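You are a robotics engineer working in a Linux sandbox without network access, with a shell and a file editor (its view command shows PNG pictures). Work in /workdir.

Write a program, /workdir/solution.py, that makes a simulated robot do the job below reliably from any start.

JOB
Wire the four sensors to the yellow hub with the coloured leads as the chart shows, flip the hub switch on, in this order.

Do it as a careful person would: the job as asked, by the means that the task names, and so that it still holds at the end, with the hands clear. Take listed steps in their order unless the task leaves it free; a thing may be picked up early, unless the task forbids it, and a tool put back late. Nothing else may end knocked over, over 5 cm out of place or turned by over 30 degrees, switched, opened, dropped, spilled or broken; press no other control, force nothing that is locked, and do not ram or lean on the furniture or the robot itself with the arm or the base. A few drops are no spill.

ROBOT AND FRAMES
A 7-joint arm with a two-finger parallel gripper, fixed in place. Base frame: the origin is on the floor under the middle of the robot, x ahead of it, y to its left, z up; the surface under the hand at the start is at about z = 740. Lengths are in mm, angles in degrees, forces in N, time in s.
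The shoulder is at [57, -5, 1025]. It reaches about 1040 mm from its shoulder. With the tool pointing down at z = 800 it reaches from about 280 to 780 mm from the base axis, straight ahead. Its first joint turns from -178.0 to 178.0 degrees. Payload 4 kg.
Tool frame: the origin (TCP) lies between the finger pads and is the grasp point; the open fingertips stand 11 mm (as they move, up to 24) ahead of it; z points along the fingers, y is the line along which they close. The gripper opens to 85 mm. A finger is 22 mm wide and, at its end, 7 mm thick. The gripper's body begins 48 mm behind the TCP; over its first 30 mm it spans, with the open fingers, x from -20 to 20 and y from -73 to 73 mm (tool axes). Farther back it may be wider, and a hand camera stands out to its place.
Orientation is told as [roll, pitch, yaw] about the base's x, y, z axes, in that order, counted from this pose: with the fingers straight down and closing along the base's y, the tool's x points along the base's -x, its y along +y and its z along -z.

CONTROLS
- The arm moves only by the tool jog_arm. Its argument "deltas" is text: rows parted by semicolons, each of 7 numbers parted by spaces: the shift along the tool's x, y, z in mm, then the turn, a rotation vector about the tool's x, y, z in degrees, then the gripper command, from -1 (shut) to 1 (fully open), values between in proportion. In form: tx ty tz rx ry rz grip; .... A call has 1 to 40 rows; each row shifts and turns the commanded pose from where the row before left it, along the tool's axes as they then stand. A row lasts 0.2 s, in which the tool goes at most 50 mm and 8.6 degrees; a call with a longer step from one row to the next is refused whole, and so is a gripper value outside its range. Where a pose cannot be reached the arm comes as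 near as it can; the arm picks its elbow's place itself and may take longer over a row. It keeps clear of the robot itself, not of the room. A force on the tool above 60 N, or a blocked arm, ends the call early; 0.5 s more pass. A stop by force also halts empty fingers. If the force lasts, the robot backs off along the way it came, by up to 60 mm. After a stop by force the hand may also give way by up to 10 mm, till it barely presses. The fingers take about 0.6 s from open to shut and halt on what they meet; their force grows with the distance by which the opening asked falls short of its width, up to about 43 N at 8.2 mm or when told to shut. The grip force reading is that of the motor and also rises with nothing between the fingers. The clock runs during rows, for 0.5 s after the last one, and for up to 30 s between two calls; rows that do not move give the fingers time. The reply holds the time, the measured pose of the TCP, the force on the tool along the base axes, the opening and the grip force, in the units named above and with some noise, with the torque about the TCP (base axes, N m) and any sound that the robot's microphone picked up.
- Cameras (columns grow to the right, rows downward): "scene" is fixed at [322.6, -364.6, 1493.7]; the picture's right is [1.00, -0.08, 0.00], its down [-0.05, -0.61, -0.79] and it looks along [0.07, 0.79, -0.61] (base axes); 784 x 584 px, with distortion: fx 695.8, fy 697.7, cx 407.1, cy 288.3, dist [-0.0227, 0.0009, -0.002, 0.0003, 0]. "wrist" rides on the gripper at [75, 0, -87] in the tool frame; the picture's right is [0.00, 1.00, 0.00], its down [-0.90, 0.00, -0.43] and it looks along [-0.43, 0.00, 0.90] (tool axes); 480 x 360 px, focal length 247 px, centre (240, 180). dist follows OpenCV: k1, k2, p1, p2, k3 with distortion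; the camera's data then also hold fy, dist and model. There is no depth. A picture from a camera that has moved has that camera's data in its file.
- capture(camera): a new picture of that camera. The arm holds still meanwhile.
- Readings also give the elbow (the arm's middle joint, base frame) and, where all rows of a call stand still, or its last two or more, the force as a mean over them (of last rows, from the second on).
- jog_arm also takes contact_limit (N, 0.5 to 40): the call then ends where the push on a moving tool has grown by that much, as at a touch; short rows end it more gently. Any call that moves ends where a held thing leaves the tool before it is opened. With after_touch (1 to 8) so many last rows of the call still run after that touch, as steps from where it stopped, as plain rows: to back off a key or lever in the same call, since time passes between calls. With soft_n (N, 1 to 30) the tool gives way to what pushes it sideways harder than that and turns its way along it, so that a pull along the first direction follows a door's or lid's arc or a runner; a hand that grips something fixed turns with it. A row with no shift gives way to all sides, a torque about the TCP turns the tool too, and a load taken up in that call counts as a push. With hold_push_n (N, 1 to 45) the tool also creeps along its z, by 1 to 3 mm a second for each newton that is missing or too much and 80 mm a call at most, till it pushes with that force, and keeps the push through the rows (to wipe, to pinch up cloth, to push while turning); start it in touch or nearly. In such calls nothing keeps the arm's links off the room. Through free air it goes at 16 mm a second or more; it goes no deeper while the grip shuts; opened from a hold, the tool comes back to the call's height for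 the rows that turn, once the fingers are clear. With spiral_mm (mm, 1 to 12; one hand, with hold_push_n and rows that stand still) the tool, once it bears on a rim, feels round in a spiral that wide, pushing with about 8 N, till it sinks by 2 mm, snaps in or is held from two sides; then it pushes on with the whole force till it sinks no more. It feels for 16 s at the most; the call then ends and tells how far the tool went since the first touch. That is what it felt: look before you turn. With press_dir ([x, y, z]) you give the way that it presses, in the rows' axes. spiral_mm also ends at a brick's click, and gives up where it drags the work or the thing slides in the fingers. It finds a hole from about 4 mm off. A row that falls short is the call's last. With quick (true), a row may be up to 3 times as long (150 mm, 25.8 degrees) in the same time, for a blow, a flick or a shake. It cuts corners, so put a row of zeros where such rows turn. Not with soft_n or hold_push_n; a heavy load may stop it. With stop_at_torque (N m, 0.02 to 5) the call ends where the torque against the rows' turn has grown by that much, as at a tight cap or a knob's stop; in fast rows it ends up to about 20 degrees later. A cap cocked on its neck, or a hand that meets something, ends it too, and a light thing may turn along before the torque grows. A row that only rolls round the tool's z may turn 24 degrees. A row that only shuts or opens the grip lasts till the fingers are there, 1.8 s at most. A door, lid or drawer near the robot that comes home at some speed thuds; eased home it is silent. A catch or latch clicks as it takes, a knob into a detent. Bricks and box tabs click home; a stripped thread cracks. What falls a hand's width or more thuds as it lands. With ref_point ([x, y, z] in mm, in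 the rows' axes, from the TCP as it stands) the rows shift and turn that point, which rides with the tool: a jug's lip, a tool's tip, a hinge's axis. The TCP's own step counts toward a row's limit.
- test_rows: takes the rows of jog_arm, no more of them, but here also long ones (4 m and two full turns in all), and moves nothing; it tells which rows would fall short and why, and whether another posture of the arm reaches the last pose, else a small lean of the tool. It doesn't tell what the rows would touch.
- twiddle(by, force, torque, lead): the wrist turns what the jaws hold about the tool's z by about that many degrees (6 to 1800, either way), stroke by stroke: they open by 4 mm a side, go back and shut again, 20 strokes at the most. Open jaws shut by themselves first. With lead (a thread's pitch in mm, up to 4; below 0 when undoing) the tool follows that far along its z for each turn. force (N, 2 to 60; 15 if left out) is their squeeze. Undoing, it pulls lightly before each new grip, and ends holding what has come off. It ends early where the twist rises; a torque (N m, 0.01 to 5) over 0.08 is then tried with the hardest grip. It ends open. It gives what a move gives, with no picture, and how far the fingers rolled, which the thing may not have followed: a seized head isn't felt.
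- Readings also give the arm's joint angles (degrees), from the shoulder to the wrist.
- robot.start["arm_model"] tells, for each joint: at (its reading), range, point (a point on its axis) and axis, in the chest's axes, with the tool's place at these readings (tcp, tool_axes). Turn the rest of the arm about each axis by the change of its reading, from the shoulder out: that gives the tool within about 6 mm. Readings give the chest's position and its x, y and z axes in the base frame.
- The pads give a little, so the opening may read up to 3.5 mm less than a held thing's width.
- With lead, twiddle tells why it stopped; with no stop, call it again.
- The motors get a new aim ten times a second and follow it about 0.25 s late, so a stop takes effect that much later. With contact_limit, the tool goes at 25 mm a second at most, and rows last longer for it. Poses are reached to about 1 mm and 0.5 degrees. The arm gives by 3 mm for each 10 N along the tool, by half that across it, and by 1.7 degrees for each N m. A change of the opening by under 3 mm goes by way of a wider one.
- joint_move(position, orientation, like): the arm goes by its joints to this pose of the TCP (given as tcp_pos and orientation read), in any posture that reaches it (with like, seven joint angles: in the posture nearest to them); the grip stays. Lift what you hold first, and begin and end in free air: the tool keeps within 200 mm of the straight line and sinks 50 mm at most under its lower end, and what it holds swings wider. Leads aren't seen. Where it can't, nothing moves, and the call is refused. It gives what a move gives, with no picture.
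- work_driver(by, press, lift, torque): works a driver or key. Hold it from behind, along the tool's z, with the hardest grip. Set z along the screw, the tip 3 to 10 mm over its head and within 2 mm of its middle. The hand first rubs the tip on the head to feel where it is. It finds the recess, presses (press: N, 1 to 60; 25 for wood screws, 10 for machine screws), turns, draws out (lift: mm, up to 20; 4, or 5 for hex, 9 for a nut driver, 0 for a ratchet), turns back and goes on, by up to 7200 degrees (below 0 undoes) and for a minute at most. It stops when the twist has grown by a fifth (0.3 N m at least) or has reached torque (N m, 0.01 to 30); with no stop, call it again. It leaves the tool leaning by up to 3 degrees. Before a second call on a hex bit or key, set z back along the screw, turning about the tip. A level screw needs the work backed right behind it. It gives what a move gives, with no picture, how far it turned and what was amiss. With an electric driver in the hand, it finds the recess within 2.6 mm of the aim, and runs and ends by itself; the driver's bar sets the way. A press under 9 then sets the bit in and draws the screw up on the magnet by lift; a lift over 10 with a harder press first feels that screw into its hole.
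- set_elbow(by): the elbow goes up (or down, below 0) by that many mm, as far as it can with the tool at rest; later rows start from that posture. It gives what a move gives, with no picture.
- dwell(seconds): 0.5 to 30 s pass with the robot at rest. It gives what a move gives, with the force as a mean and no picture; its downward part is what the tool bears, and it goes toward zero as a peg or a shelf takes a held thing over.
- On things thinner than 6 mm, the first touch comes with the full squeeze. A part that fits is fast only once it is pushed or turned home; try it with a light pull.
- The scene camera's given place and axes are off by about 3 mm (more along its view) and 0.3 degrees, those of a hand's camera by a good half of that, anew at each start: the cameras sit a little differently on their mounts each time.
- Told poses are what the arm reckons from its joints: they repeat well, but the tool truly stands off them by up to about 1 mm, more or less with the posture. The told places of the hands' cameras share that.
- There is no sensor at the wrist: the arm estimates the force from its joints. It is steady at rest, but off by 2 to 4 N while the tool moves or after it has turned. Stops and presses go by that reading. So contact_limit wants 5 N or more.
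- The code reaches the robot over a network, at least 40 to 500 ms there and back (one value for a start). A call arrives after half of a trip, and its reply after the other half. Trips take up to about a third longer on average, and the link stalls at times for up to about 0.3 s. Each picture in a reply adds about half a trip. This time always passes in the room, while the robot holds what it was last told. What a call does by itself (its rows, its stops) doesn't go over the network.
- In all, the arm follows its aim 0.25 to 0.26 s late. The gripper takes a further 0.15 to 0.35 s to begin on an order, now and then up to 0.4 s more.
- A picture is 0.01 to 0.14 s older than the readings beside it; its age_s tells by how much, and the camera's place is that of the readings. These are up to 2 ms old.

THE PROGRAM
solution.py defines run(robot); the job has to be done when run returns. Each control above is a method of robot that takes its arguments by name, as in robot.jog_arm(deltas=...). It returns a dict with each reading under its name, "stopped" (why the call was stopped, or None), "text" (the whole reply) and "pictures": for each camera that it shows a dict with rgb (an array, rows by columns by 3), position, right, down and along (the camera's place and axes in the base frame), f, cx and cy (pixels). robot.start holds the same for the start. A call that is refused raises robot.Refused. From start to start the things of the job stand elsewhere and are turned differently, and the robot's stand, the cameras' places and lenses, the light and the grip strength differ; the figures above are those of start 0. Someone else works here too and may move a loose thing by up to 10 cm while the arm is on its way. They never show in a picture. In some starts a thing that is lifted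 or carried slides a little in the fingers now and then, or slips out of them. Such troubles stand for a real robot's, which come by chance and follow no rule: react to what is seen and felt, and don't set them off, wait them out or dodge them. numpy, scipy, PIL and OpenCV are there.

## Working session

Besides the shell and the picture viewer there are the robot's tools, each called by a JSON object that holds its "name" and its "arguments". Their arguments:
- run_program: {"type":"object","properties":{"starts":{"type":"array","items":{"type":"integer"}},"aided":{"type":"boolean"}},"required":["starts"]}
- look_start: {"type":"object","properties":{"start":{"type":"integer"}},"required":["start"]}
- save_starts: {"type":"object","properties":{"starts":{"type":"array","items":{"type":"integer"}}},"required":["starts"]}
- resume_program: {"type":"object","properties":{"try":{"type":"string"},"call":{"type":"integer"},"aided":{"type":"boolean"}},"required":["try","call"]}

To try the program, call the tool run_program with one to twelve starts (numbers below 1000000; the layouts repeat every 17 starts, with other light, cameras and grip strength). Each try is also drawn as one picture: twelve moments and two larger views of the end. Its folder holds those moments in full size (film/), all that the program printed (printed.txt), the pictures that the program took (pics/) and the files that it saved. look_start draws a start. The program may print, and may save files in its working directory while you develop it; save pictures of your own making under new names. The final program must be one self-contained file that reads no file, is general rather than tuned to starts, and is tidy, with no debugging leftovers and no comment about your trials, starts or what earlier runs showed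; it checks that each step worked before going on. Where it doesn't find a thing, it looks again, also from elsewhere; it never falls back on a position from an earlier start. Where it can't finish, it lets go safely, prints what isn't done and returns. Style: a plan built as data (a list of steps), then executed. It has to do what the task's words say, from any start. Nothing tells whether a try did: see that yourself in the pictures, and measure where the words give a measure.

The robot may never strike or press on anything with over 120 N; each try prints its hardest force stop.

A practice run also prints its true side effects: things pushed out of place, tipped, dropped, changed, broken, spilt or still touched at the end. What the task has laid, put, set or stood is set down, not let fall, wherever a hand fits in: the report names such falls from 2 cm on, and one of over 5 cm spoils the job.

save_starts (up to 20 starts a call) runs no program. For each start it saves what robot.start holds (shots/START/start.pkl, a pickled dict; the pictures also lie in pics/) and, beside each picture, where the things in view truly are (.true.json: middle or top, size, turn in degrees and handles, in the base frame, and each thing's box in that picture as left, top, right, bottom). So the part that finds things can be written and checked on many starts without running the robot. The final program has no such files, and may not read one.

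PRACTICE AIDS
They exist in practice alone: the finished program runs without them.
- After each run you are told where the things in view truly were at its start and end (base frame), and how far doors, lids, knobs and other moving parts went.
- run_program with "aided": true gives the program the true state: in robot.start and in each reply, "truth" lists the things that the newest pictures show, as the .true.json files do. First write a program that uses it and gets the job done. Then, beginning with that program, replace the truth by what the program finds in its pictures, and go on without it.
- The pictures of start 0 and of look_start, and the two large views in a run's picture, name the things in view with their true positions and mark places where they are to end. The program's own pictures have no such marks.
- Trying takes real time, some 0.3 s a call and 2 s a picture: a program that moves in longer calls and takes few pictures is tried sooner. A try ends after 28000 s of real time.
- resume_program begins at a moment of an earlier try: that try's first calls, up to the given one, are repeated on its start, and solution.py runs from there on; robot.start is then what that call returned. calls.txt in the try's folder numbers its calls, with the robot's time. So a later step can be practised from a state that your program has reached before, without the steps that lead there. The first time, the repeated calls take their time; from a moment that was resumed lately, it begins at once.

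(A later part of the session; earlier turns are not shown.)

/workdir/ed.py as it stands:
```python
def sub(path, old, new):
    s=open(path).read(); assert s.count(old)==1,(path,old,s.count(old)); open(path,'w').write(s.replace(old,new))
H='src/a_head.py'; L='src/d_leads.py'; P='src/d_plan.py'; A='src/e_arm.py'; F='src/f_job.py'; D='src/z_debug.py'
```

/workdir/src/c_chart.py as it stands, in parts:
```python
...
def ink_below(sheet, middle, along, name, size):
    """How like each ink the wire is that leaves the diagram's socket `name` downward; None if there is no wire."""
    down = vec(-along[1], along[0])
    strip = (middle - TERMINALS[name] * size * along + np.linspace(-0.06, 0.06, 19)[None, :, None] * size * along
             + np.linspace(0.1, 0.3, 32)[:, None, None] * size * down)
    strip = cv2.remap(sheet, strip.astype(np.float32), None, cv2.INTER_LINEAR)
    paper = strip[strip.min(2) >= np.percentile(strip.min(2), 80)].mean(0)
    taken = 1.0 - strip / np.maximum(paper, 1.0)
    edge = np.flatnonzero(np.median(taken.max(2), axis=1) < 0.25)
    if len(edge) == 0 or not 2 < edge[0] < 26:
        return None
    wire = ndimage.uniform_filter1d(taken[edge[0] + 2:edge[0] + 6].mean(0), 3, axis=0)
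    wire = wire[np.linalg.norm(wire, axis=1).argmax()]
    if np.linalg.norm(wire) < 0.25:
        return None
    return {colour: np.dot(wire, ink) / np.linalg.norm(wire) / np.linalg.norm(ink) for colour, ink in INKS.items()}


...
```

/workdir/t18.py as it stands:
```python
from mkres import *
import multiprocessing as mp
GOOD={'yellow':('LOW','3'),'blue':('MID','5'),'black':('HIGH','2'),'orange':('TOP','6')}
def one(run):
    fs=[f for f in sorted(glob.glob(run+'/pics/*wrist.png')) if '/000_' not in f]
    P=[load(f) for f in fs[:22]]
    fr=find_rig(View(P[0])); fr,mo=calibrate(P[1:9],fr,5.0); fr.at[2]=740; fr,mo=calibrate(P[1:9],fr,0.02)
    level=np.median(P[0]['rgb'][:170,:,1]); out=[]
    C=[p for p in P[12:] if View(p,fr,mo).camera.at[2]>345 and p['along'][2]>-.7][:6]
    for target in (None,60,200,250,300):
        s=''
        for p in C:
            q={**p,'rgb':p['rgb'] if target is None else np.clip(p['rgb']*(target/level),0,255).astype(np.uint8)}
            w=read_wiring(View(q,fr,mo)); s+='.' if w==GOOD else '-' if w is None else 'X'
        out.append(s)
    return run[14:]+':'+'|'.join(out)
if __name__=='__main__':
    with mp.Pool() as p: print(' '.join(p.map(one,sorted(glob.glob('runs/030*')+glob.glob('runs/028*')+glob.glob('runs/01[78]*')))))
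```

```bash
cd /workdir && cat src/d_leads.py src/f_job.py
```

```text
# ---------------------------------------------------------------- the hand's shape

def fingertip(opening):
    """How far the fingertips stand ahead of the TCP; they swing forward as they close."""
    return np.sqrt(57.5 ** 2 - (opening / 2 - 5.7) ** 2) - 33.3


def hand_boxes(opening):
    """Boxes in the tool's frame round the fingers and their links."""
    tip, pad = fingertip(opening), opening / 2
    parts = [(11, pad, pad + 8, 0, 38), (9, pad, pad + 13, 8, 22), (9, pad, pad + 17, 22, 38),
             (14, pad, pad + 32, 38, 58), (20, pad, pad + 15, 38, 58), (20, 0.6 * pad, pad + 15, 50, 90),
             (14, pad, max(pad + 32, 62), 58, 100)]
    return [((-half, min(side * inner, side * outer), tip - top), (half, max(side * inner, side * outer), tip - foot))
            for half, inner, outer, foot, top in parts for side in (-1, 1)]


PALM_BOX = ((-38, -44, -150), (38, 44, -62))
CAMERA_BOX = ((30, -25, -125), (100, 25, -70))
WRIST_BOX = ((-47, -47, -350), (85, 47, -130))


def gap_to_boxes(points, boxes):
    """Each point's distance from the nearest box."""
    low, high = np.array(boxes, float).transpose(1, 0, 2)
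    outside = np.maximum(np.maximum(low - points[:, None], points[:, None] - high), 0.0)
    return np.linalg.norm(outside, axis=2).min(1)


# ---------------------------------------------------------------- seeing the leads

@dataclass
class Plug:
    colour: str
    at: np.ndarray
    yaw: float
    pitch: float = 0.0
    quality: float = 1.0

    @property
    def pose(self):
        return Pose(self.at, heading(self.yaw, self.pitch))

    @property
    def reversed(self):
        """Whether it points so far from the rig that the hand has to take it back to front."""
        return abs(self.yaw) > 115


def over_plug(places):
    """Points across a plug's top, at these places along it."""
    return np.array([(x, PLUG_RADIUS * np.sin(a), PLUG_RADIUS * np.cos(a)) for x in places for a in (-0.6, 0, 0.6)])


def plug_pattern():
    """Points on and round a plug, weighted by whether its colour belongs there."""
    body = np.linspace(-12, 4, 7)
    groups = [(grid(body, (-6.2, -5, 5, 6.2), [0]), 0.35),
              (over_plug((-12, -8, -4, 0)), 0.1), (over_plug((2.5, 4.8)), 0.2),
              (grid((-24, -21, -18), (-2.8, 0, 2.8), [0]), 0.2), (grid((-38, -34, -30), [0], [0]), 0.15),
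              (grid(body, (-10.5, -8.5, 8.5, 10.5), [0]), -0.45), (over_plug((7.2, 10)), -0.25),
              (grid((-34, -30, -26, -22), (-6.5, 6.5), [0]), -0.3)]
    points = np.vstack([group for group, _ in groups])
    return points, np.concatenate([np.full(len(group), weight / len(group)) for group, weight in groups])


PLUG_POINTS, PLUG_WEIGHTS = plug_pattern()


class LeadView:
    """A hand camera's view, with how much each pixel looks like each lead."""

    def __init__(self, view, hand, opening):
        self.view = view
        hidden = np.zeros(view.rgb.shape[:2], np.uint8)
        shapes = [hand.outward(corners(box)) for box in hand_boxes(opening) + [((-38, -44, -75), (38, 44, -55))]]
        for shape in shapes + [corners(box) for box in RIG_BOXES + [((60, -600, 0), (300, 600, 0))]]:
            cv2.fillConvexPoly(hidden, cv2.convexHull(self._outline(shape)), 1)
        self.clear = 1.0 - cv2.dilate(hidden, np.ones((5, 5))).astype(np.float32)

        rgb = cv2.GaussianBlur(view.rgb.astype(np.float32), (0, 0), 0.7)
        bench = grid(np.arange(-260, -30, 8), np.arange(-290, 330, 8), [0])
        bench = view.sample(rgb, bench)[view.sample(self.clear, bench) > 0.99]
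        table = np.median(bench if len(bench) > 20 else rgb.reshape(-1, 3), axis=0)
        r, g, b = cv2.split(rgb / table)

        # Overexposure washes the colours out, and makes orange yellower.
        warmth = np.interp(table.max(), (180, 252), (3.0, 5.0)) * (r - b) / (r + g + b + 0.3)
        hue = (g - b) / np.maximum(r - b, 0.01) - 0.25 * ramp(rgb[..., 0], 232, 254)
        wide, middling, narrow = (np.ones((2 * int(half * view.focal[0] / view.camera.at[2] + spare) + 1,) * 2)
                                  for half, spare in ((13, 0), (3.5, 2), (2.0, 0.5)))
        warm, cool = (cv2.morphologyEx(np.maximum(sign * warmth, 0), cv2.MORPH_TOPHAT, wide) for sign in (1, -1))
        self.likeness = {"yellow": ramp(warm, 0.12, 0.7) * ramp(hue, 0.5, 0.6),
                         "orange": ramp(warm, 0.15, 0.8) * ramp(hue, 0.6, 0.5), "blue": ramp(cool, 0.2, 1.0)}

        # Unlike a shadow, a black cable is narrow, and a black plug is cooler in tint than the table.
        coloured = ramp(sum(self.likeness.values()), 0.25, 0.55)
        light = np.maximum(np.maximum(r, g), b)
        thin, thick = (1.0 - light / np.maximum(cv2.morphologyEx(np.minimum(cv2.medianBlur(light, 3), 1.1),
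                                                                 cv2.MORPH_CLOSE, kernel), 0.05)
                       for kernel in (middling, wide))
        tint = ramp(-cv2.GaussianBlur(warmth, (0, 0), 1.0), 0.0, 0.12)
        dark = np.maximum(ramp(thin, 0.15, 0.5) * ramp(light, 0.8, 0.6), ramp(thick + 0.25 * tint, 0.45, 0.75))
        self.likeness["black"] = cv2.morphologyEx(dark * (1.0 - cv2.dilate(coloured, narrow)), cv2.MORPH_CLOSE, narrow)
        self.in_sight = {colour: self.clear * np.clip(1.0 - coloured + 3.0 * self.likeness[colour], 0.0, 1.0)
                         for colour in COLOURS}

    def _outline(self, shape):
        """The pixels of a convex shape's corners, cut off just in front of the camera."""
        depth = self.view.camera.inward(shape)[:, 2] - 10.0
        cuts = [a + (b - a) * da / (da - db) for a, da in zip(shape, depth) if da > 0
                for b, db in zip(shape, depth) if db < 0]
        points = np.array(list(shape[depth >= 0]) + cuts)
        return np.round(self.view.project(points)).astype(np.int32) if len(points) else np.full((1, 2), -9, np.int32)

    def sample(self, colour, points):
        """The likeness to a lead at these points, and whether they are in clear sight."""
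        return self.view.sample(self.likeness[colour], points), self.view.sample(self.in_sight[colour], points)


def plug_score(views, colour, pose):
    points = pose.outward(PLUG_POINTS)
    likeness, clear = np.array([view.sample(colour, points) for view in views]).transpose(1, 0, 2)
    return PLUG_WEIGHTS @ (((likeness * clear).sum(0) + 0.003) / (clear.sum(0) + 0.01))


def resting_height(pitch):
    """The height of a tipped plug's middle, with its low end on the table."""
    return -(PLUG_SKIN @ heading(0, pitch)[2]).min()


def fit_plug(views, colour, at, yaw):
    """Fits a plug lying flat; with several views it may also be tipped by its cable, or rest on something."""
    def fit(make, start, steps):
        best, quality = polish(lambda v: plug_score(views, colour, make(*v).pose), start, steps)
        return replace(make(*best), quality=quality)

    def lying(x, y, turn, pitch=0.0, lift=0.0):
        return Plug(colour, vec(x, y, resting_height(pitch) + abs(lift)), wrap(turn), pitch)

    plug = fit(lying, vec(at[0], at[1], yaw), (2, 2, 6))
    if len(views) > 1 and plug.quality > 0.25:
        flat = (*plug.at[:2], plug.yaw)
        others = [(fit(lying, vec(*flat, pitch), (1, 1, 3, 4)), 0.03) for pitch in (-12, 8)]
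        others.append((fit(lying, vec(*flat, 0, 4), (1, 1, 3, 8, 3)), 0.06))
        plug = max([(plug, 0.0)] + others, key=lambda pair: pair[0].quality - pair[1])[0]
    return plug


def still_there(lead_view, plug):
    """Whether a new view shows the plug on the line where it was found."""
    shift, quality = polish(lambda v: plug_score([lead_view], plug.colour, plug.pose @ BASE.shifted(vec(*v, 0))),
                            np.zeros(2), (2, 2))
    return quality > 0.35 and abs(shift[1]) < 2.5


def collar_shift(view, pose):
    """How far ahead of `pose` a plug lies, going by where its bright collar begins; 0 if that is not seen."""
    places = np.arange(-30.0, 40.0, 0.5)
    grey = np.log(view.rgb.min(2).astype(np.float32) + 10.0)
    profile = view.sample(grey, pose.outward(over_plug(places))).reshape(len(places), -1).mean(1)
    steps = {places[i] - COLLAR_AT: profile[i + 1:i + 6].mean() - profile[i - 20:i - 1].max()
             for i in range(20, len(places) - 6)}
    shift = max(steps, key=lambda each: steps[each] - 0.008 * abs(each))
    return shift if steps[shift] > 0.3 else 0.0


def find_plugs(views, colour):
    """The loose plugs of one colour, best first."""
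    spots = []
    for lead_view in views:
        scale = lead_view.view.focal[0] / lead_view.view.camera.at[2]
        bulk = cv2.GaussianBlur(lead_view.likeness[colour] * lead_view.clear, (0, 0), 4.0 * scale)
        rows, columns = np.nonzero((bulk > 0.42) & (bulk == cv2.dilate(bulk, np.ones((int(12 * scale),) * 2))))
        spots += zip(bulk[rows, columns], lead_view.view.at_height(np.column_stack([columns, rows]), PLUG_RADIUS))
    tried, plugs = [], []
    for _, spot in sorted(spots, key=lambda item: -item[0]):
        if len(tried) < 14 and all(np.linalg.norm(spot - other) > 8 for other in tried):
            tried.append(spot)
            guesses = [(spot + ahead * heading(yaw)[:, 0], yaw) for yaw in range(0, 360, 12) for ahead in (0, 6, 12)]
            plugs.append(fit_plug(views, colour, *max(
                guesses, key=lambda guess: plug_score(views, colour, Pose(guess[0], heading(guess[1]))))))
    kept = []
    for plug in sorted(plugs, key=lambda item: -item.quality):
        body = plug.pose.outward(-6 * X)
        if plug.quality > 0.4 and all(np.linalg.norm(body - other.pose.outward(-6 * X)) > 12 for other in kept):
            kept.append(plug)
    return kept


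def trace_lead(views, colour):
    """Points on a lead: each of its pixels, at the height where the other views show the lead too."""
    heights = np.arange(CABLE_RADIUS, 60.0, 1.5)
    clouds = [np.zeros((0, 3))]
    for this in views:
        pixels = np.argwhere(this.likeness[colour] * this.clear > 0.48)[:, ::-1]
        pixels = pixels[::len(pixels) // 2500 + 1]
        if len(pixels) < 20:
            continue
        points = np.stack([this.view.at_height(pixels, z) for z in heights], axis=1)
        agreement = np.mean([likeness * clear + 0.4 * (1.0 - clear) for likeness, clear in
                             (other.sample(colour, points) for other in views if other is not this)], axis=0)
        pooled = agreement[cKDTree(pixels).query(pixels, 20)[1]].mean(1)
        best = (ndimage.gaussian_filter1d(pooled, 1.0, axis=1) - 0.002 * heights).argmax(1)
        each = np.arange(len(pixels))
        clouds.append(points[each, best][agreement[each, best] > 0.38])
    return np.vstack(clouds)


class Bench:
    """What a few views show of the loose plugs and of the leads."""

    def __init__(self, views, seated):
        self.views = views
        self.seated = {socket: Plug(colour, seated_pose(socket).at, 0.0) for socket, colour in seated.items()}
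        self.leads = {colour: trace_lead(views, colour) for colour in COLOURS}
        pixel = np.mean([each.view.camera.at[2] / each.view.focal[0] for each in views])
        self.cable_per_point = pixel ** 2 / (len(views) * 2 * CABLE_RADIUS)
        self.plugs = []
        for colour in COLOURS:
            loose = 2 - list(seated.values()).count(colour)
            if loose:
                self.plugs += [plug for plug in find_plugs(views, colour) if not self._is_seated(plug)][:loose]

    def _is_seated(self, plug):
        """Whether a seated plug of its colour stands before this one in all views that show it."""
        body = plug.pose.outward(-6 * X)
        views = [each.view for each in self.views if each.sample(plug.colour, body[None])[1][0] > 0.5]
        return any(all(np.linalg.norm(view.at_height(view.project(body), SOCKET_Z) - other.at + 8 * X) < 16
                       for view in views) for other in self.seated.values() if other.colour == plug.colour)

    def cables_near(self, plug):
        """The points of cables round a plug, and, in the plug's frame, those of its own cable's start."""
        foreign = []
        for colour, points in self.leads.items():
            local = plug.pose.inward(points)
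            ahead, aside, up = local.T
            itself = (np.abs(aside) < 10.5) & (np.abs(ahead) < PLUG_HALF + 6) & (up < 11)
            tail = (ahead < 0) & (np.abs(aside) < 10.5 + 0.3 * np.maximum(-ahead - PLUG_HALF, 0)) & (up < 11)
            if colour == plug.colour:
                itself |= tail
                own = local[tail]
            elif colour != "black":
                itself &= ahead > 5
            foreign.append(points[~itself & (np.hypot(ahead + 30, aside) < 95)])
        return np.vstack(foreign), own

    def solids(self, plug):
        """Points on the rig, on all plugs but this one and on the stiff starts of the seated plugs' cables."""
        others = [other for other in (*self.plugs, *self.seated.values()) if np.linalg.norm(other.at - plug.at) > 5]
        return np.vstack([RIG_SKIN] + [other.pose.outward(PLUG_SKIN) for other in others]
                         + [other.pose.outward(grid((-32, -38), (-2, 2), [0])) for other in self.seated.values()])


def seated_pose(socket):
    return BASE.shifted(vec(SEATED_X, SOCKETS[socket], SOCKET_Z))


def shows_seated(lead_view, socket, colour):
    """Whether the view shows the tail of a plug of this colour standing out of the socket."""
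    tail = seated_pose(socket).outward(grid(np.arange(-26, -7, 2), [0], [0]))
    return lead_view.sample(colour, tail)[0].mean() > 0.45


RIG_SKIN = np.vstack([grid(*(np.linspace(a, b, int((b - a) / 6) + 2) for a, b in zip(*box))) for box in RIG_BOXES])
RIG_SKIN = RIG_SKIN[(RIG_SKIN[:, 0] < FACE_X + 1) | (RIG_SKIN[:, 2] > 75) | (np.abs(RIG_SKIN[:, 0] - 18) < 0.5)]
PLUG_SKIN = np.array([(x, radius * np.sin(a), radius * np.cos(a)) for a in np.arange(8) * np.pi / 4 for x, radius in
                      ((-26, 3.5), (-20, 4.5), (-14, 7), (-8, 7), (-2, 7), (4, 7), (10, 7), (16, 7), (21, 2), (26, 2))])


# ---------------------------------------------------------------- the job

def lookouts(x, y, z, lean=0.0):
    """Three poses round a place, far enough apart to tell heights."""
    return [hand_at(x + dx * z, y + dy * z, z, 0, lean) for dx, dy in ((-0.14, 0.44), (0.14, 0), (-0.14, -0.44))]


def flight_path(held, start, goal, height, lean):
    """Hand poses that take a held plug across at `height`; leaning back lets a cable slide off its tail."""
    def hand(plug, z, more_lean=0.0):
        level = plug.shifted((z - plug.at[2]) * Z) @ held.inverse()
        return Pose(level.at, level.axes @ heading(0, more_lean))

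    def in_lane(plug):
        return plug.shifted(min(LANE_X - plug.at[0], 0) * X)

    return [hand(start, (CARRY_Z + height) / 2), hand(in_lane(start), height, lean), hand(in_lane(goal), height, lean),
            hand(in_lane(goal), CARRY_Z), goal @ held.inverse()]


CLEAR_Z, CARRY_Z, LANE_X = 125.0, SOCKET_Z + 2.0, -95.0
FLIGHTS = [(120, 30), (150, -15), (170, 35)]  # heights and leans with which to cross the hanging leads
< truncated lines 293-345 >
...eading(bearing)) @ hand_at(470, 0, 1120)):
                frame = find_rig(arm.view()) or find_rig(View(arm.picture("scene")))
        if frame is None:
            raise Trouble("the hub is not in sight")
        arm.frame = frame
        if not any(arm.take_posture(REST.shifted(by)) for by in (0 * Z, 80 * Z, 80 * Z - 80 * Y, 80 * Z + 80 * Y)):
            raise Trouble("the arm cannot take its working posture")
        arm.reach(REST)
        closer = find_rig(View(arm.picture()))
        if closer is None:
            raise Trouble("the hub is not where it seemed to be")
        arm.frame = closer

    def feel_table(self, place):
        """The table's height under `place`, from a light touch of the fingertips."""
        arm = self.arm
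        arm.opening = 2 * PLUG_RADIUS
        level = hand_at(place[0], place[1], fingertip(arm.opening))
        arm.reach(level.shifted(100 * Z), level.shifted(22 * Z))
        arm.push(level.shifted(5 * Z), contact_limit=10)
        touched = not arm.push(level.shifted(-10 * Z), speed=4, contact_limit=7)
        height = arm.pose.at[2] - level.at[2]
        arm.reach(level.shifted(100 * Z))
        return height if touched else np.inf

    def measure_rig(self):
        arm = self.arm
        arm.opening = FULL_OPENING
        pictures = []
        for pose in SURVEY:
            arm.reach(pose)
            pictures.append(arm.picture())
        arm.frame, arm.mount = calibrate(pictures, arm.frame, 5.0)
        clutter = cKDTree(np.vstack([RIG_SKIN, *self.scan(OVERVIEW).leads.values()])[:, :2])
        heights = []
        for middle in (-90, 90, 0, 180):
            places = grid(np.arange(-170, -85, 10), middle + np.arange(-60, 61, 10), [0])
            heights.append(self.feel_table(places[clutter.query(places[:, :2], 4)[0][:, -1].argmax()]))
            low = sorted(heights)[:2]
            if len(low) == 2 and low[1] < low[0] + 1.2:
                arm.frame, arm.mount = calibrate(pictures, arm.frame.shifted(np.mean(low) * Z), 0.02)
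                return
        raise Trouble("the table's height could not be felt")

    def read_chart(self):
        """Looks at the chart from one place after another, until two readings agree."""
        readings = []
        self.go_to_rest()
        for pose in CHART_VIEWS:
            self.arm.move(pose)
            wiring = read_wiring(self.arm.view())
            if wiring and wiring in readings:
                self.wiring = {socket: colour for colour, ends in wiring.items() for socket in ends}
                print("The chart shows", ", ".join(f"{c}: {a} to {b}" for c, (a, b) in wiring.items()))
                return
            readings.append(wiring)
        raise Trouble("the chart could not be read")

    def look_into_sockets(self):
        """Strikes from the seated plugs those that have come out; gives how far each of the others stands out."""
        self.arm.opening = FULL_OPENING
        gaps = {}
        for y in (-207, -60, 60, 207):
            self.arm.reach(hand_at(-70, y, CLEAR_Z))
            seen = self.lead_view()
            for socket in [each for each in self.seated if abs(SOCKETS[each] - y) < 60]:
                ring = find_ring(seen.view, socket_place(socket), 4)
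                if ring is None or shows_seated(seen, socket, self.seated[socket]):
                    gaps[socket] = -collar_shift(seen.view, seated_pose(socket))
                else:
                    del self.seated[socket]
        return gaps

    # -- handling a plug

    def look_closely(self, plug):
        """Finds a plug again from close by and plans its grasp."""
        bench = self.scan(lookouts(min(plug.at[0], -50), plug.at[1], CLEAR_Z))
        near = 60 if plug.colour in self.seated.values() else 25
        found = [one for one in bench.plugs if one.colour == plug.colour and np.linalg.norm(one.at - plug.at) < near]
        if not found:
            raise Trouble(f"the {plug.colour} plug is not where it was seen")
        grasp = plan_grasp(found[0], bench, self.failed)
        if grasp is None:
            raise Trouble(f"the {plug.colour} plug is hemmed in")
        return grasp

    def close_on(self, grasp, pose):
        """Shuts the fingers on the plug expected at `pose`; gives its pose in the hand and how far ahead it lay."""
        arm = self.arm
        arm.grip(0.0)
        if not (12.0 if grasp.back > -15 else 1.0) < arm.width < 15.2:
            raise Trouble(f"the fingers closed to {arm.width} mm, not on the {grasp.plug.colour} plug alone")
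        held = arm.pose.inverse() @ pose
        along = held.axes[:, 0] * (1, 0, 1) / np.linalg.norm(held.axes[::2, 0])
        across = -np.sign(along[0]) * Y
        held = Pose(held.at * (1, 0, 1), np.column_stack([along, across, np.cross(along, across)]))
        shift = collar_shift(arm.view(), arm.pose @ held) if grasp.firm else 0.0
        return held.shifted(shift * along), shift

    def take(self, grasp):
        """Grips a plug where it lies; gives the plug's pose in the hand."""
        arm, plug = self.arm, grasp.plug
        above, *way_down = grasp.way_down()
        arm.opening = grasp.opening
        arm.reach(above.shifted(-45 * above.axes[:, 2]), above)
        if not (grasp.doubt or grasp.back < CABLE_FROM or still_there(self.lead_view(), plug)):
            raise Trouble(f"the {plug.colour} plug is no longer seen under the hand")
        if not arm.move(*way_down, contact_limit=12):
            raise Trouble(f"the fingers met something beside the {plug.colour} plug")
        held, shift = self.close_on(grasp, plug.pose)
        if not -2.5 < shift < 4.5:
            pose = arm.pose @ held
            arm.grip(21.0)
            arm.move(arm.target.shifted(shift * heading(plug.yaw)[:, 0]), contact_limit=8)
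            held, _ = self.close_on(grasp, pose)
        return held

    def check_hold(self, width):
        if self.arm.width < 0.6 * width:
            raise Trouble("the plug slipped out of the fingers")

    def carry(self, held, goal):
        """Brings the held plug to `goal`, and turns back if another lead that it has caught comes taut."""
        arm = self.arm
        width = arm.width
        start = arm.pose @ held
        pin = start.outward(PLUG_HALF * X)
        under_plug = any(abs(SOCKETS[socket] - pin[1]) < 18 for socket in self.seated)
        drawn = start.shifted(min((SEATED_X - PLUG_HALF if under_plug else FACE_X) - 12 - pin[0], 0) * X + 4 * Z)
        lifted = drawn.shifted((CARRY_Z - drawn.at[2]) * Z)
        arm.move(start.shifted(4 * Z) @ held.inverse(), drawn @ held.inverse(), contact_limit=10)
        low, high = sorted((start.at[1], goal.at[1]))
        crossing = any(low - 30 < SOCKETS[socket] < high + 30 for socket in self.seated)
        paths = [flight_path(held, lifted, goal, height, min(lean, arm.spare_lean))
                 for height, lean in (FLIGHTS if crossing else [(CARRY_Z, 0), *FLIGHTS])]
        for path in paths:
            arrived = arm.move(*path, contact_limit=7)
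            self.check_hold(width)
            if arrived:
                return
        arm.move(*paths[-1][1::-1], lifted @ held.inverse(), contact_limit=10)
        raise Trouble("the lead is held back on the way to its place")

    def insert(self, held, socket):
        """Pushes the held plug home, feeling for the hole if it must; True once the plug has snapped in."""
        arm = self.arm
        if abs(collar_shift(arm.view(), arm.pose @ held)) > 7:
            return False
        home = seated_pose(socket) @ held.inverse()
        before = home.shifted(-(PIN_LENGTH + 4) * X)
        arm.push(before, contact_limit=8)
        arm.push(home.shifted(10 * X), speed=5, contact_limit=18)
        if "snap" not in arm.sounds:
            arm.move(before.shifted(-3 * X), speed=15)
            self.check_hold(2 * PLUG_RADIUS)
            arm.jog([np.zeros(6)] * 5, hold_push_n=24, spiral_mm=7, press_dir=(X @ home.axes).tolist())
        arm.push(arm.pose)
        if arm.sounds.rfind("snap") > arm.sounds.rfind("pop"):
            return True
        arm.move(before.shifted(-10 * X), speed=15)
        self.check_hold(2 * PLUG_RADIUS)
        return False

    def press_home(self, socket, gap):
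        """Grips a plug that stands `gap` out of its socket and pushes it in to its stop."""
        arm = self.arm
        plug = Plug(self.seated[socket], seated_pose(socket).at - min(gap, 8) * X, 0.0)
        hand = grasp_pose(plug, 0, -4, SOCKET_Z - PLUG_RADIUS)
        arm.opening = 28.0
        arm.reach(hand.shifted((CLEAR_Z - hand.at[2]) * Z))
        if arm.move(hand, contact_limit=8):
            arm.grip(0.0)
            arm.push(hand.shifted(15 * X), speed=5, contact_limit=18)
            arm.push(arm.pose)
        self.let_go()
        self.pressed.append(socket)

    def lay_down(self, held, place):
        self.carry(held, place.shifted((SOCKET_Z - place.at[2]) * Z))
        self.arm.move(place.shifted(0.5 * Z) @ held.inverse(), contact_limit=8)
        self.let_go()

    def let_go(self):
        """Opens the fingers a little and draws the hand out along them."""
        arm = self.arm
        if arm.opening < 21:
            arm.grip(max(25.0, arm.width + 8))
        here = arm.pose
        if here.at[2] < CLEAR_Z - 5:
            arm.move(here.shifted(here.axes[:, 2] * (CLEAR_Z - here.at[2]) / here.axes[2, 2]), speed=100)

    def make_safe(self):
        """Sets down a plug that the fingers still hold in the air, and lets go."""
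        arm = self.arm
        tip = arm.pose.outward(fingertip(2 * PLUG_RADIUS) * Z)
        if arm.opening == 0 and arm.width > 1.0 and tip[0] < FACE_X and tip[2] > 12:
            away = arm.pose.shifted(min(-105 - tip[0], 0) * X)
            arm.move(away, speed=30)
            arm.move(away.shifted((2 - tip[2]) * Z), contact_limit=8)
        self.let_go()

    def handle_plug(self, bench, grasp, socket, lay_aside):
        """Takes a plug and seats it in `socket`, or, if told to or without a firm hold, lays it in a better place."""
        try:
            grasp = self.look_closely(grasp.plug)
            held = self.take(grasp)
        except Trouble:
            self.failed.append(grasp)
            raise
        plug = grasp.plug
        if grasp.firm and not lay_aside:
            self.carry(held, seated_pose(socket).shifted(-25 * X))
            if self.insert(held, socket):
                self.seated[socket] = plug.colour
                self.failed.clear()
                self.let_go()
                return
            print(f"The {plug.colour} plug did not snap into {socket}; it is laid down for a new grip.")
            plug = replace(plug, at=vec(-80, SOCKETS[socket], PLUG_RADIUS), yaw=0.0)
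        self.lay_down(held, parking_place(plug, socket, bench, self.wiring))

    def find_move(self):
        """Looks from one place after another until a plug can be taken; after failures it begins elsewhere."""
        if "pop" in self.arm.sounds:
            self.look_into_sockets()
        self.arm.sounds = ""
        self.go_to_rest()
        first = len(self.failed) // 2 % len(SEARCHES)
        for poses in SEARCHES[first:] + SEARCHES[:first]:
            bench = self.scan(poses)
            move = choose_move(bench, self.wiring, self.seated, self.failed)
            if move:
                return bench, move
        raise Trouble("no loose plug that can be taken is in sight")

    def seat_plugs(self, count):
        """Works until `count` plugs are seated."""
        for _ in range(4):
            if len(self.seated) < count:
                bench, (grasp, socket, in_the_way) = self.find_move()
                lay_aside = bool(in_the_way) and self.parkings < MAX_PARKINGS
                if lay_aside:
                    self.parkings += 1
                    grasp, socket = in_the_way[0]
                self.handle_plug(bench, grasp, socket, lay_aside)
        if len(self.seated) < count:
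            raise Trouble("no plug went home")

    def check_wiring(self):
        self.seat_plugs(len(self.wiring))
        gaps = self.look_into_sockets()
        if self.seated != self.wiring:
            raise Trouble("there is no plug in " + ", ".join(self.wiring.keys() - self.seated.keys()))
        for socket, gap in gaps.items():
            if gap > 3.2 and self.pressed.count(socket) < 2 and len(self.pressed) < MAX_PRESSINGS:
                self.press_home(socket, gap)
                raise Trouble(f"the plug in {socket} stood out by {gap:.0f} mm and was pushed in again")

    # -- the switch

    def switch_on(self):
        """Turns the knob from where it stands to its stop, then looks at the power lamp."""
        arm = self.arm
        self.go_to_rest()
        height = KNOB_TOP - 13 + fingertip(KNOB_WIDTH)
        start, halfway, on = (hand_at(0, 0, height, yaw) for yaw in np.linspace(self.knob_yaw, KNOB_ON, 3))
        arm.opening = 44.0
        arm.reach(start.shifted(50 * Z), start.shifted(25 * Z))
        if arm.move(start, contact_limit=12):
            arm.grip(0.0)
            if abs(arm.width - KNOB_WIDTH) < 4:
                arm.push(halfway, on)
                self.knob_yaw = np.degrees(np.arctan2(*-arm.pose.axes[1::-1, 0]))
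            arm.grip(44.0)
        arm.move(arm.pose.shifted(25 * Z), speed=60)
        if self.knob_yaw > KNOB_ON + 6:
            raise Trouble("the knob did not turn all the way")
        arm.opening = FULL_OPENING
        arm.reach(hand_at(-15, 0, 160))
        if not lamp_is_lit(arm.view()):
            raise Trouble("the power lamp is not lit")

    def withdraw(self):
        self.make_safe()
        self.arm.move(REST)


@dataclass
class Step:
    title: str
    action: Callable
    arguments: tuple = ()
    tries: int = 3


PLAN = [Step("find the hub", Job.locate_rig),
        Step("measure the sockets and the table", Job.measure_rig),
        Step("read the chart", Job.read_chart),
        *(Step(f"seat plug {n} of 8", Job.seat_plugs, (n,), tries=8) for n in range(1, 9)),
        Step("check the wiring", Job.check_wiring, tries=8),
        Step("switch the hub on", Job.switch_on),
        Step("take the hand away", Job.withdraw)]


def carry_out(job, step):
    for _ in range(step.tries):
        try:
            step.action(job, *step.arguments)
            return True
        except (Trouble, job.arm.robot.Refused, ValueError, cv2.error) as trouble:
            print(f"{step.title}: {trouble}")
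            job.make_safe()
    return False


def run(robot):
    job = Job(Arm(robot))
    for number, step in enumerate(PLAN):
        if not carry_out(job, step):
            print("Not done:", "; ".join(left.title for left in PLAN[number:]))
            for socket in job.wiring.keys() - job.seated.keys():
                print(f"The {job.wiring[socket]} lead is not in {socket}.")
            return
    print("Done: the sensors are wired as the chart shows and the hub is switched on.")
```

```bash
cd /workdir && cat src/d_plan.py src/e_arm.py; cat build.sh; cat mkres.py | head -30
```

```text
# ---------------------------------------------------------------- choosing a grasp

# Ways to hold a plug: place along it, lean of the hand, height of the fingertips, price.
FIRM_HOLDS = [(-4, 0, 1.3, 0.0), (-8, 0, 1.3, 0.3), (-12, 0, 1.3, 0.9), (-5, 12, 1.1, 0.6), (-9, 12, 1.1, 1.0),
              (-4, 0, 4.6, 1.0), (-9, 0, 4.6, 1.3), (-4, 24, 0.8, 1.5)]
# These only serve to bring a plug to a better place.
TOWING_HOLDS = [(3, 0, 1.3, 2.5), (3, 0, 4.6, 3.0), (11, 0, 1.3, 2.7), (11, 0, 4.6, 3.2), (19, 0, 1.3, 3.2),
                (19, 0, 4.6, 3.7), (-19, 0, 1.3, 3.0), (-17, 24, 0.8, 3.4), (-29, 0, 1.3, 3.2), (-27, 24, 0.8, 3.6),
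                (-44, 0, 0.6, 4.0), (-44, 20, 0.5, 4.5), (-60, 0, 0.6, 5.0), (-60, 20, 0.5, 6.0), (-85, 0, 0.6, 8.0)]
# Ways to straddle it: opening, sideways shift, turn of the hand against the plug, price.
STRADDLES = [(28, 0, 0, 0.0), (21, 0, 0, 0.3), (21, -2, 0, 0.6), (21, 2, 0, 0.6),
             (31, 0, 20, 3.0), (41, 0, 35, 3.8), (52, 0, 50, 5.0)]
CABLE_FROM = -35  # holds behind this place are on the bare cable
SIDESTEP_Z = 2 * PLUG_RADIUS + 2.0


@dataclass
class Grasp:
    plug: Plug
    hand: Pose
    opening: float
    back: float
    firm: bool
    sidestep: float
    doubt: float
    cost: float

    def way_down(self):
        """With a sidestep, the hand comes down beside a hanging cable and pushes it away over the plug."""
        up, aside = -self.hand.axes[:, 2], self.sidestep * self.hand.axes[:, 1]
        over = (SIDESTEP_Z - 1.0) * up / up[2]
        return [self.hand.shifted(by) for by in (55 * up + aside, *np.linspace(over + aside, over, 4), 0 * up)]


def grasp_pose(plug, lean, back, floor, aside=0.0, skew=0.0):
    """The hand round a plug, turned by `skew` toward the rig, with the closed fingertips `floor` above the table."""
    yaw = wrap(plug.yaw + 180 * plug.reversed)
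    axes = tool_axes(yaw - np.sign(yaw) * skew, lean if plug.reversed else np.clip(lean + plug.pitch, -20, 28))
    point = plug.pose.outward(vec(back, aside, 0))
    sink = (point[2] - floor - 11 * abs(axes[2, 0])) / -axes[2, 2]
    return Pose(point - (fingertip(2 * PLUG_RADIUS) - sink) * axes[:, 2], axes)


def room_for_hand(hand, opening, solids):
    boxes = hand_boxes(opening) + [PALM_BOX, CAMERA_BOX, WRIST_BOX]
    return gap_to_boxes(hand.inward(solids), boxes).min(initial=50.0)


def cable_in_jaws(hand, opening, floor, cables):
    """How many points of cable the fingers would land on or enclose, with the sidestep that makes this least."""
    x, y, _ = hand.inward(cables).T
    height = cables[:, 2]
    weight = ramp(11 - np.abs(x), -2.0, 1.0) * (ramp(height, 4.0, 8.0) + 0.01 if floor > 2 * CABLE_RADIUS else 1.0)
    y, height, weight = (each[weight > 0] for each in (y, height, weight))
    hanging = ramp(height, SIDESTEP_Z - 1, SIDESTEP_Z + 4)
    sidesteps = np.arange(-45, 46, 3)[:, None]
    edge = opening / 2 + 8
    caught = weight * ((1 - hanging) * ramp(edge - np.abs(y), -2.0, 1.0)
                       + 0.3 * hanging * ramp(edge - np.abs(y - sidesteps), -7.0, 0.0))
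    caught = caught.sum(1) + 0.25 * np.abs(sidesteps[:, 0])
    return caught.min(), sidesteps[caught.argmin(), 0]


def plan_grasp(plug, bench, failed):
    """The best way to take a plug, or None if the rig or other plugs leave the hand no room."""
    solids = bench.solids(plug)
    solids = solids[np.linalg.norm((solids - plug.at)[:, :2], axis=1) < 130]
    cables, own = bench.cables_near(plug)
    failed_here = [other for other in failed if np.linalg.norm(other.plug.at - plug.at) < 10]
    grasps = []
    for hold in FIRM_HOLDS + TOWING_HOLDS:
        back, lean, floor, price = hold
        bend = own[np.abs(own[:, 0] - back) < 6, 1]
        if back > CABLE_FROM:
            aside, floor = 0.0, max(floor, plug.pose.outward(back * X)[2] - PLUG_RADIUS + 0.5)
        elif len(bend):
            aside = np.median(bend)
        else:
            continue
        for opening, shift, skew, extra in STRADDLES:
            hand = grasp_pose(plug, lean, back, floor, aside + shift, skew)
            caught, sidestep = cable_in_jaws(hand, opening, floor, cables)
            doubt = sum(3.0 if np.linalg.norm(hand.at - other.hand.at) < 6 else 1.0 for other in failed_here)
            cost = price + extra + 0.5 * caught * bench.cable_per_point + doubt
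            firm = hold in FIRM_HOLDS and not (plug.reversed or skew) and abs(plug.pitch) < 20
            grasps.append(Grasp(plug, hand, opening, back, firm, sidestep, doubt, cost))
    best = None
    for grasp in sorted(grasps, key=lambda each: each.cost):
        if best and grasp.cost >= best.cost:
            break
        room = min(room_for_hand(hand, grasp.opening, solids) for hand in grasp.way_down()[1:])
        grasp.cost += 0.3 * max(5 - room, 0)
        if room > 1.5 and not (best and best.cost < grasp.cost):
            best = grasp
    return best


# ---------------------------------------------------------------- choosing the order

PARKING_PRICE = 2.5


def hindrance(place, socket, other_end):
    """What it adds to the cost of taking a plug at `place` that a lead hangs from `socket` to `other_end`."""
    out = max(SEATED_X - PLUG_HALF - place[0], 0.0)
    aside = abs(place[1] - SOCKETS[socket] - (SOCKETS[other_end] - SOCKETS[socket]) * 0.12 * (out / 90) ** 1.8)
    under_cable = np.interp(aside, (16, 26 + 0.2 * out), (1, 0))
    under_plug = np.interp(aside, (50, 62), (1, 0))
    return (under_cable * np.interp(place[0], (-175, -140, -95, -80, -60), (5.0, 1.0, 0.8, 1.5, 4.0))
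            + under_plug * np.interp(place[0], (-90, -75, -55), (0.0, 0.8, 4.0)))


def hindrance_of_leads(place, hanging):
    """The hindrance of all leads that hang from the sockets in `hanging`, {socket: colour}."""
    other_ends = {a: b for a in hanging for b in hanging if a != b and hanging[a] == hanging[b]}
    return sum(hindrance(place, socket, other_ends.get(socket, socket)) for socket in hanging)


def entanglement(place, socket, hanging):
    """The cost of taking a plug from `place` to `socket` out of the loops that hanging leads lay over its cable."""
    cost = 0.0
    for colour in COLOURS:
        ends = sorted(SOCKETS[each] for each in hanging if hanging[each] == colour)
        if len(ends) == 2 and ends[0] - 10 < place[1] < ends[1] + 10:
            cost += np.interp(max(ends[0] - SOCKETS[socket], SOCKETS[socket] - ends[1]), (0, 40, 120), (0.0, 1.0, 4.0))
    return cost


def assign_sockets(plugs, open_sockets):
    """{socket: plug}, such that the two ends of a lead need not cross."""
    assigned = {}
    for colour in COLOURS:
        ends = sorted((plug for plug in plugs if plug.colour == colour), key=lambda plug: plug.at[1])
        sockets = sorted((socket for socket in open_sockets if open_sockets[socket] == colour), key=SOCKETS.get)
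        if len(ends) == 1:
            sockets.sort(key=lambda socket: abs(SOCKETS[socket] - ends[0].at[1]))
        assigned.update(zip(sockets, ends))
    return assigned


def choose_move(bench, wiring, seated, failed):
    """The next grasp and its socket, and the same for the plugs that should first be laid out of that lead's way.

    Of all orders it takes the one in which seated leads least hinder the taking of the remaining plugs.
    """
    plugs = assign_sockets(bench.plugs, {socket: wiring[socket] for socket in wiring if socket not in seated})

    def hanging(done):
        return {socket: wiring[socket] for socket in (*seated, *done)}

    def burden(socket, done):
        return hindrance_of_leads(plugs[socket].at, hanging(done))

    def drag(socket, done):
        place, first_end = plugs[socket].at, wiring[socket] not in hanging(done).values()
        return first_end * abs(place[1] - SOCKETS[socket]) / 300 + entanglement(place, socket, hanging(done))

    @functools.lru_cache(maxsize=None)
    def cost_of_rest(done):
        return min((min(burden(socket, done), burden(socket, ()) + PARKING_PRICE) + drag(socket, done)
                    + cost_of_rest(done | {socket}) for socket in plugs if socket not in done), default=0.0)

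    grasps = {socket: plan_grasp(plug, bench, failed) for socket, plug in plugs.items()}
    costs = {socket: grasp.cost + drag(socket, ()) + cost_of_rest(frozenset([socket]))
             for socket, grasp in grasps.items() if grasp}
    if not costs:
        return None
    first = min(costs, key=costs.get)
    return grasps[first], first, [(grasps[socket], socket) for socket in costs if socket != first
                                  and burden(socket, [first]) > burden(socket, ()) + PARKING_PRICE]


def parking_place(plug, socket, bench, wiring):
    """A free place to lay `plug` on its way to `socket`, clear of the leads that hang or will hang from the rig."""
    others = np.vstack([bench.leads[colour] for colour in COLOURS if colour != plug.colour] + [bench.solids(plug)])
    clutter = cKDTree(others[others[:, 2] < SIDESTEP_Z + 6, :2])
    leads = {each: colour for each, colour in wiring.items() if colour != plug.colour or each in bench.seated}
    way = sorted((plug.at[1], SOCKETS[socket]))
    axes = heading(np.sign(plug.yaw) * np.interp(abs(plug.yaw), (0, 20, 110, 130), (0, 20, 45, 70)))
    span = grid((-30, -15, 0, 15), [0], [0]) @ axes.T

    def cost(place):
        room = clutter.query((place + span)[:, :2], 6)[0][:, -1].min()
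        distance = np.linalg.norm(place - plug.at)
        detour = abs(place[1] - np.clip(place[1], *way))
        return (0.25 * max(28 - room, 0) + hindrance_of_leads(place, leads)
                + distance / 80 + detour / 50 + 0.1 * max(30 - distance, 0))

    return Pose(min(grid((-100, -115, -130, -150), np.arange(-240, 241, 10), [PLUG_RADIUS]), key=cost), axes)


# ---------------------------------------------------------------- the arm

class Arm:
    """Moves the hand through poses given in `frame`, and keeps track of the commanded pose."""

    def __init__(self, robot):
        self.robot = robot
        self.reply = robot.start
        self.frame = self.mount = BASE
        self.aim = self._measured()
        self.opening = min(robot.start["width"], FULL_OPENING)
        self.posture = self.joints
        self.sounds = ""

    def _measured(self):
        turn = Rotation.from_euler("xyz", self.reply["orientation"], degrees=True)
        return Pose(vec(*self.reply["tcp_pos"]), turn.as_matrix() @ TOOL_DOWN)

    @property
    def pose(self):
        return self.frame.inverse() @ self._measured()

    @property
    def target(self):
        return self.frame.inverse() @ self.aim

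    @property
    def width(self):
        return self.reply["width"]

    @property
    def joints(self):
        return vec(*self.reply["joint angles"])

    @property
    def spare_lean(self):
        """How much farther the hand may lean back before the wrist comes straight and could flip over."""
        return max(abs(self.joints[5]) - 22.0, 0.0) / 1.8

    def picture(self, camera="wrist"):
        return self.robot.capture(camera=camera)["pictures"][camera]

    def view(self):
        return View(self.picture(), self.frame, self.mount)

    def jog(self, rows, **options):
        """Runs rows of shifts and turns; False if they were cut short."""
        grip = 2.0 * self.opening / FULL_OPENING - 1.0
        for first in range(0, len(rows), 40):
            text = ";".join(" ".join(f"{v:.4f}" for v in (*row, grip)) for row in rows[first:first + 40])
            self.reply = self.robot.jog_arm(deltas=text, **options)
            self.sounds += f" {self.reply.get('heard') or ''}"
            if self.reply["stopped"]:
                self.aim = self._measured()
                return False
        return True

    def push(self, *poses, speed=200.0, **options):
        """Leads the commanded pose along straight lines, whether or not the hand can follow."""
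        rows = []
        for pose in poses:
            step = self.target.inverse() @ pose
            turn = Rotation.from_matrix(step.axes).as_rotvec(degrees=True)
            count = int(max(np.linalg.norm(step.at) / (0.2 * speed), np.linalg.norm(turn) / 8.0)) + 1
            rows += [(*Rotation.from_rotvec(-turn * i / count, degrees=True).apply(step.at / count), *turn / count)
                     for i in range(count)]
            self.aim = self.frame @ pose
        return self.jog(rows + [np.zeros(6)], **options)

    def move(self, *poses, **options):
        """Goes through free air; True if the hand arrived."""
        self.push(*poses, **options)
        if not self._near(self.target, 1.2, 0.6):
            self.jog([np.zeros(6)])
            self.aim = self._measured()
        return self._near(poses[-1], 3.0, 2.0)

    def _near(self, pose, distance, angle):
        miss = pose.inverse() @ self.pose
        return np.linalg.norm(miss.at) < distance and np.degrees(Rotation.from_matrix(miss.axes).magnitude()) < angle

    def reach(self, *poses, **options):
        if not (self.move(*poses, **options) or self._near(poses[-1], 10.0, 5.0) and self.move(poses[-1], **options)):
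            raise Trouble("the hand did not get where it was sent")

    def grip(self, opening):
        self.opening = opening
        self.jog([np.zeros(6)] * 2)

    def take_posture(self, pose):
        """Goes to `pose` with the elbow out and the wrist flipped, which leaves the last joint mid-range."""
        goal = self.frame @ pose
        bearing = np.degrees(np.arctan2(goal.at[1], goal.at[0]))
        angles = Rotation.from_matrix(goal.axes @ TOOL_DOWN).as_euler("xyz", degrees=True)
        try:
            self.reply = self.robot.joint_move(position=goal.at.tolist(), orientation=angles.tolist(),
                                               like=[float(bearing) - 30, 30, -60, 90, -150, -85, -35])
        except self.robot.Refused:
            return False
        self.aim, self.posture = self._measured(), self.joints
        return self._near(pose, 5.0, 3.0)


#!/bin/bash
cd /workdir; cat src/a_head.py src/b_rig.py src/c_chart.py src/d_leads.py src/d_plan.py src/e_arm.py src/f_job.py > lib.py
if [ "$1" = clean ]; then cp lib.py solution.py; else cat lib.py src/z_debug.py > solution.py; fi
python3 -c "import lib"
# mkres.py run picnumber -> call number of that capture, and calibration
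import sys,glob,json,re,cv2,numpy as np
from lib import *
def load(f):
    j=json.load(open(f[:-3]+'json')); j['rgb']=cv2.imread(f)[:,:,::-1].copy(); return j
def info(run,pic):
    fs=[f for f in sorted(glob.glob(run+'/pics/*.png')) if '/000_' not in f]
    caps=[int(l.split()[0]) for l in open(run+'/calls.txt') if 'capture' in l]
    assert len(fs)==len(caps),(len(fs),len(caps))
    m={int(f.split('/')[-1][:3]):c for f,c in zip(fs,caps)}
    P=[load(f) for f in fs[1:10]]
    fr=find_rig(View(P[0])); fr,mo=calibrate(P[1:],fr,5.0); fr.at[2]=740; fr,mo=calibrate(P[1:],fr,0.02)
    return m[pic],fr,mo
if __name__=='__main__':
    print(info(sys.argv[1],int(sys.argv[2])))
```

```bash
cd /workdir && sed -n 18,80p src/f_job.py; python3 t19.py
```

```text
            hand(in_lane(goal), CARRY_Z), goal @ held.inverse()]


CLEAR_Z, CARRY_Z, LANE_X = 125.0, SOCKET_Z + 2.0, -95.0
FLIGHTS = [(120, 30), (150, -15), (170, 35)]  # heights and leans with which to cross the hanging leads
REST = hand_at(-180, 0, 300)
SURVEY = [hand_at(*pose) for pose in ((-130, 0, 200, 0, 25), (-90, -150, 110, 0, 25), (-80, -207, 80),
                                      (-90, -60, 110, -35, 10), (-80, 0, 80), (-90, 60, 110, 35, 10),
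                                      (-80, 207, 80), (-90, 150, 110, 0, 25))]
CHART_VIEWS = [hand_at(x, y, z, 0, 28) for x, z in ((0, 360), (20, 320)) for y in (-20, -100, 60)]
OVERVIEW = lookouts(-160, 0, 275)
SEARCHES = [OVERVIEW, lookouts(-110, 200, 170), lookouts(-110, 0, 170), lookouts(-110, -200, 170),
            lookouts(-220, -110, 250, -20), lookouts(-220, 110, 250, -20)]
MAX_PARKINGS, MAX_PRESSINGS = 5, 4


@dataclass
class Job:
    arm: Arm
    wiring: dict = field(default_factory=dict)  # socket: colour, as the chart shows
    seated: dict = field(default_factory=dict)  # socket: colour, as far as it is done
    failed: list = field(default_factory=list)  # grasps that came to nothing since a plug was last seated
    pressed: list = field(default_factory=list)  # sockets whose plugs were pushed in again
    parkings: int = 0
    knob_yaw: float = KNOB_OFF

    def go_to_rest(self):
        """Brings the empty hand to its resting place, and the arm back to its working posture if it has drifted."""
        arm = self.arm
        arm.opening = FULL_OPENING
        arm.move(REST)
        if np.abs(arm.joints - arm.posture).max() > 12 and arm.pose.at[2] > 2 * CLEAR_Z:
            arm.take_posture(REST)

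    # -- looking

    def lead_view(self):
        return LeadView(self.arm.view(), self.arm.pose, self.arm.width)

    def scan(self, poses):
        """Looks at the bench from each pose, the nearest end first."""
        arm = self.arm
        if np.linalg.norm(poses[-1].at - arm.pose.at) < np.linalg.norm(poses[0].at - arm.pose.at):
            poses = poses[::-1]
        arm.opening = FULL_OPENING
        views = []
        for pose in poses:
            arm.move(pose)
            views.append(self.lead_view())
        return Bench(views, self.seated)

    def locate_rig(self):
        arm = self.arm
        arm.frame = BASE
        frame = find_rig(View(arm.picture("scene"))) or find_rig(arm.view())
        start = np.degrees(np.arctan2(arm.pose.at[1], arm.pose.at[0]))
        for bearing in start + vec(0, 30, 60, -30, -60):
            if frame is None and arm.take_posture(Pose(np.zeros(3), heading(bearing)) @ hand_at(470, 0, 1120)):
                frame = find_rig(arm.view()) or find_rig(View(arm.picture("scene")))
        if frame is None:
            raise Trouble("the hub is not in sight")
        arm.frame = frame
        if not any(arm.take_posture(REST.shifted(by)) for by in (0 * Z, 80 * Z, 80 * Z - 80 * Y, 80 * Z + 80 * Y)):
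680007
LOW None 44 MID None HIGH None TOP None 1 None 2 None 3 None 4 None 5 None 6 None LOW None 40 MID None HIGH None TOP None 1 None 2 None 3 None 4 None 5 None 6 None 680007
LOW None 181 MID blu1.00 HIGH bla1.00 TOP ora1.00 1 None 2 bla1.00 3 yel0.98 4 None 5 blu1.00 6 ora1.00 425002
LOW None 181 MID blu1.00 HIGH bla1.00 TOP ora1.00 1 None 2 bla1.00 3 yel0.99 4 None 5 blu1.00 6 ora1.00 425002
LOW yel0.98 189 MID blu1.00 HIGH bla1.00 TOP ora0.99 1 None 2 bla1.00 3 yel0.98 4 None 5 blu1.00 6 ora0.99 577001
LOW None 180 MID blu1.00 HIGH bla1.00 TOP ora1.00 1 None 2 bla1.00 3 yel0.98 4 None 5 blu1.00 6 ora1.00 1005
```

View /workdir/v/a.png

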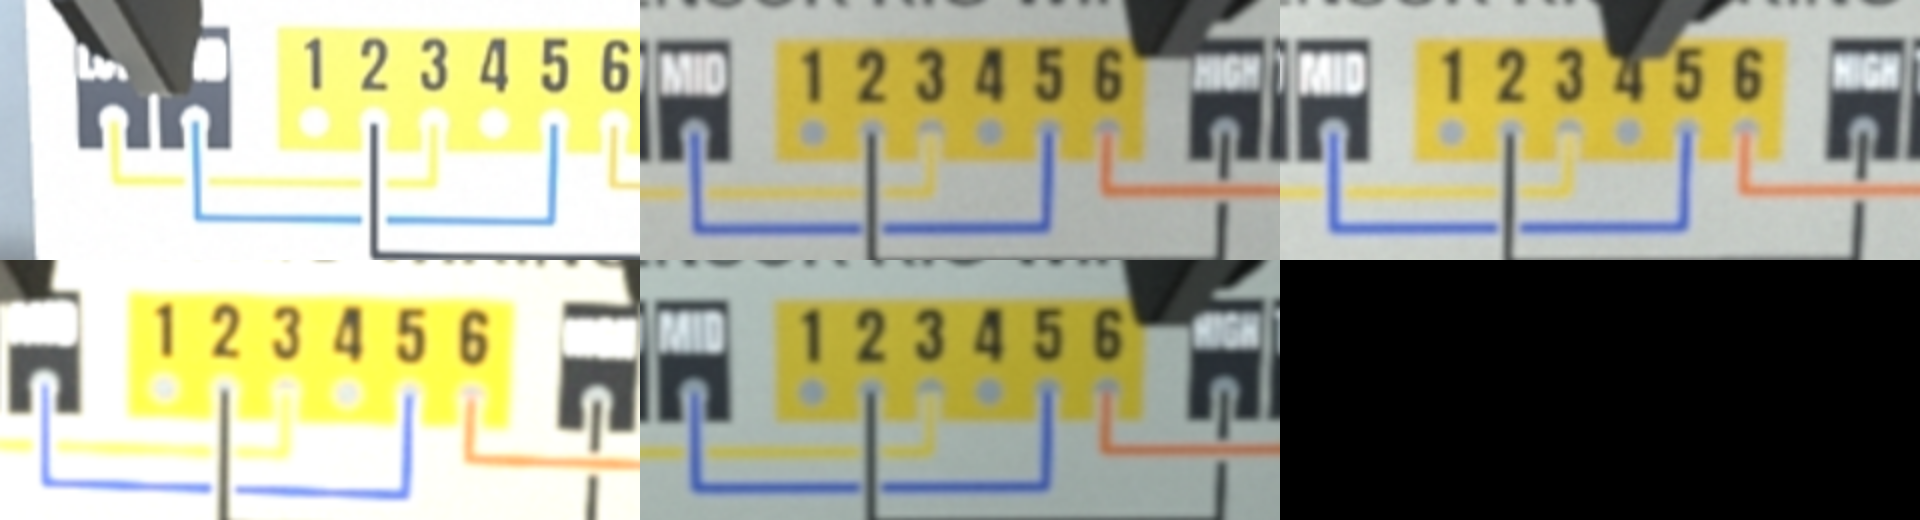

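```bash
cd /workdir && python3 - <<'E'
from ed import *
C='src/c_chart.py'
sub(C,'np.linspace(0.1, 0.3, 32)','np.linspace(0.13, 0.3, 27)')
sub(C,'not 2 < edge[0] < 26','not 0 < edge[0] < 20')
sub(C,'if np.linalg.norm(wire) < 0.25:','if np.linalg.norm(wire) < 0.15:')
E
./build.sh; python3 t18.py
```

```text
1003:..|..|..|..|-- 1004:..|..|..|..|.. 1005:...|...|...|-.-|--- 1006:..|..|..|..|.. 1007:...|...|...|...|... 1008:..|..|..|--|-- 1009:..|..|..|..|.. 1010:..|..|..|..|-- 1011:..|..|..|..|-- 1012:..|..|..|.-|-- 1013:..|..|..|..|.- 1014:..|..|..|..|.. 1015:..|..|..|-.|-- 1016:..|..|..|..|-. 1017:..|..|..|..|.. 1018:..|..|..|..|-. 1019:..|..|..|..|-- 130777:..|..|..|..|.. 262144:...|...|...|.-.|--- 405913:..|..|..|..|-- 48211:..|..|..|..|-- 577001:..|..|..|--|-- 731055:..|..|..|..|-- 999331:..|..|..|.-|-- 75:..|..|..|..|.. 76:..|..|..|..|.. 77:..|..|..|..|-- 78:..|..|..|..|-- 79:..|..|..|..|.. 80:..|..|..|..|-- 81:..|..|..|..|.. 82:..|..|..|..|.- 83:..|..|..|..|.- 84:..|..|..|..|.. 86:..|..|..|..|-- 89:..|..|..|..|.. 170001:..|..|..|..|.. 204000:..|..|..|..|-- 340014:..|..|..|..|-- 34005:..|..|..|..|-- 425002:.....|.....|.....|----.|----- 510004:..|..|..|..|-- 595008:..|..|..|--|-- 680007:......|......|......|......|------ 68010:..|..|..|..|-- 765009:..|..|..|..|.. 850016:...|...|...|...|--- 935011:..|..|..|..|--
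```

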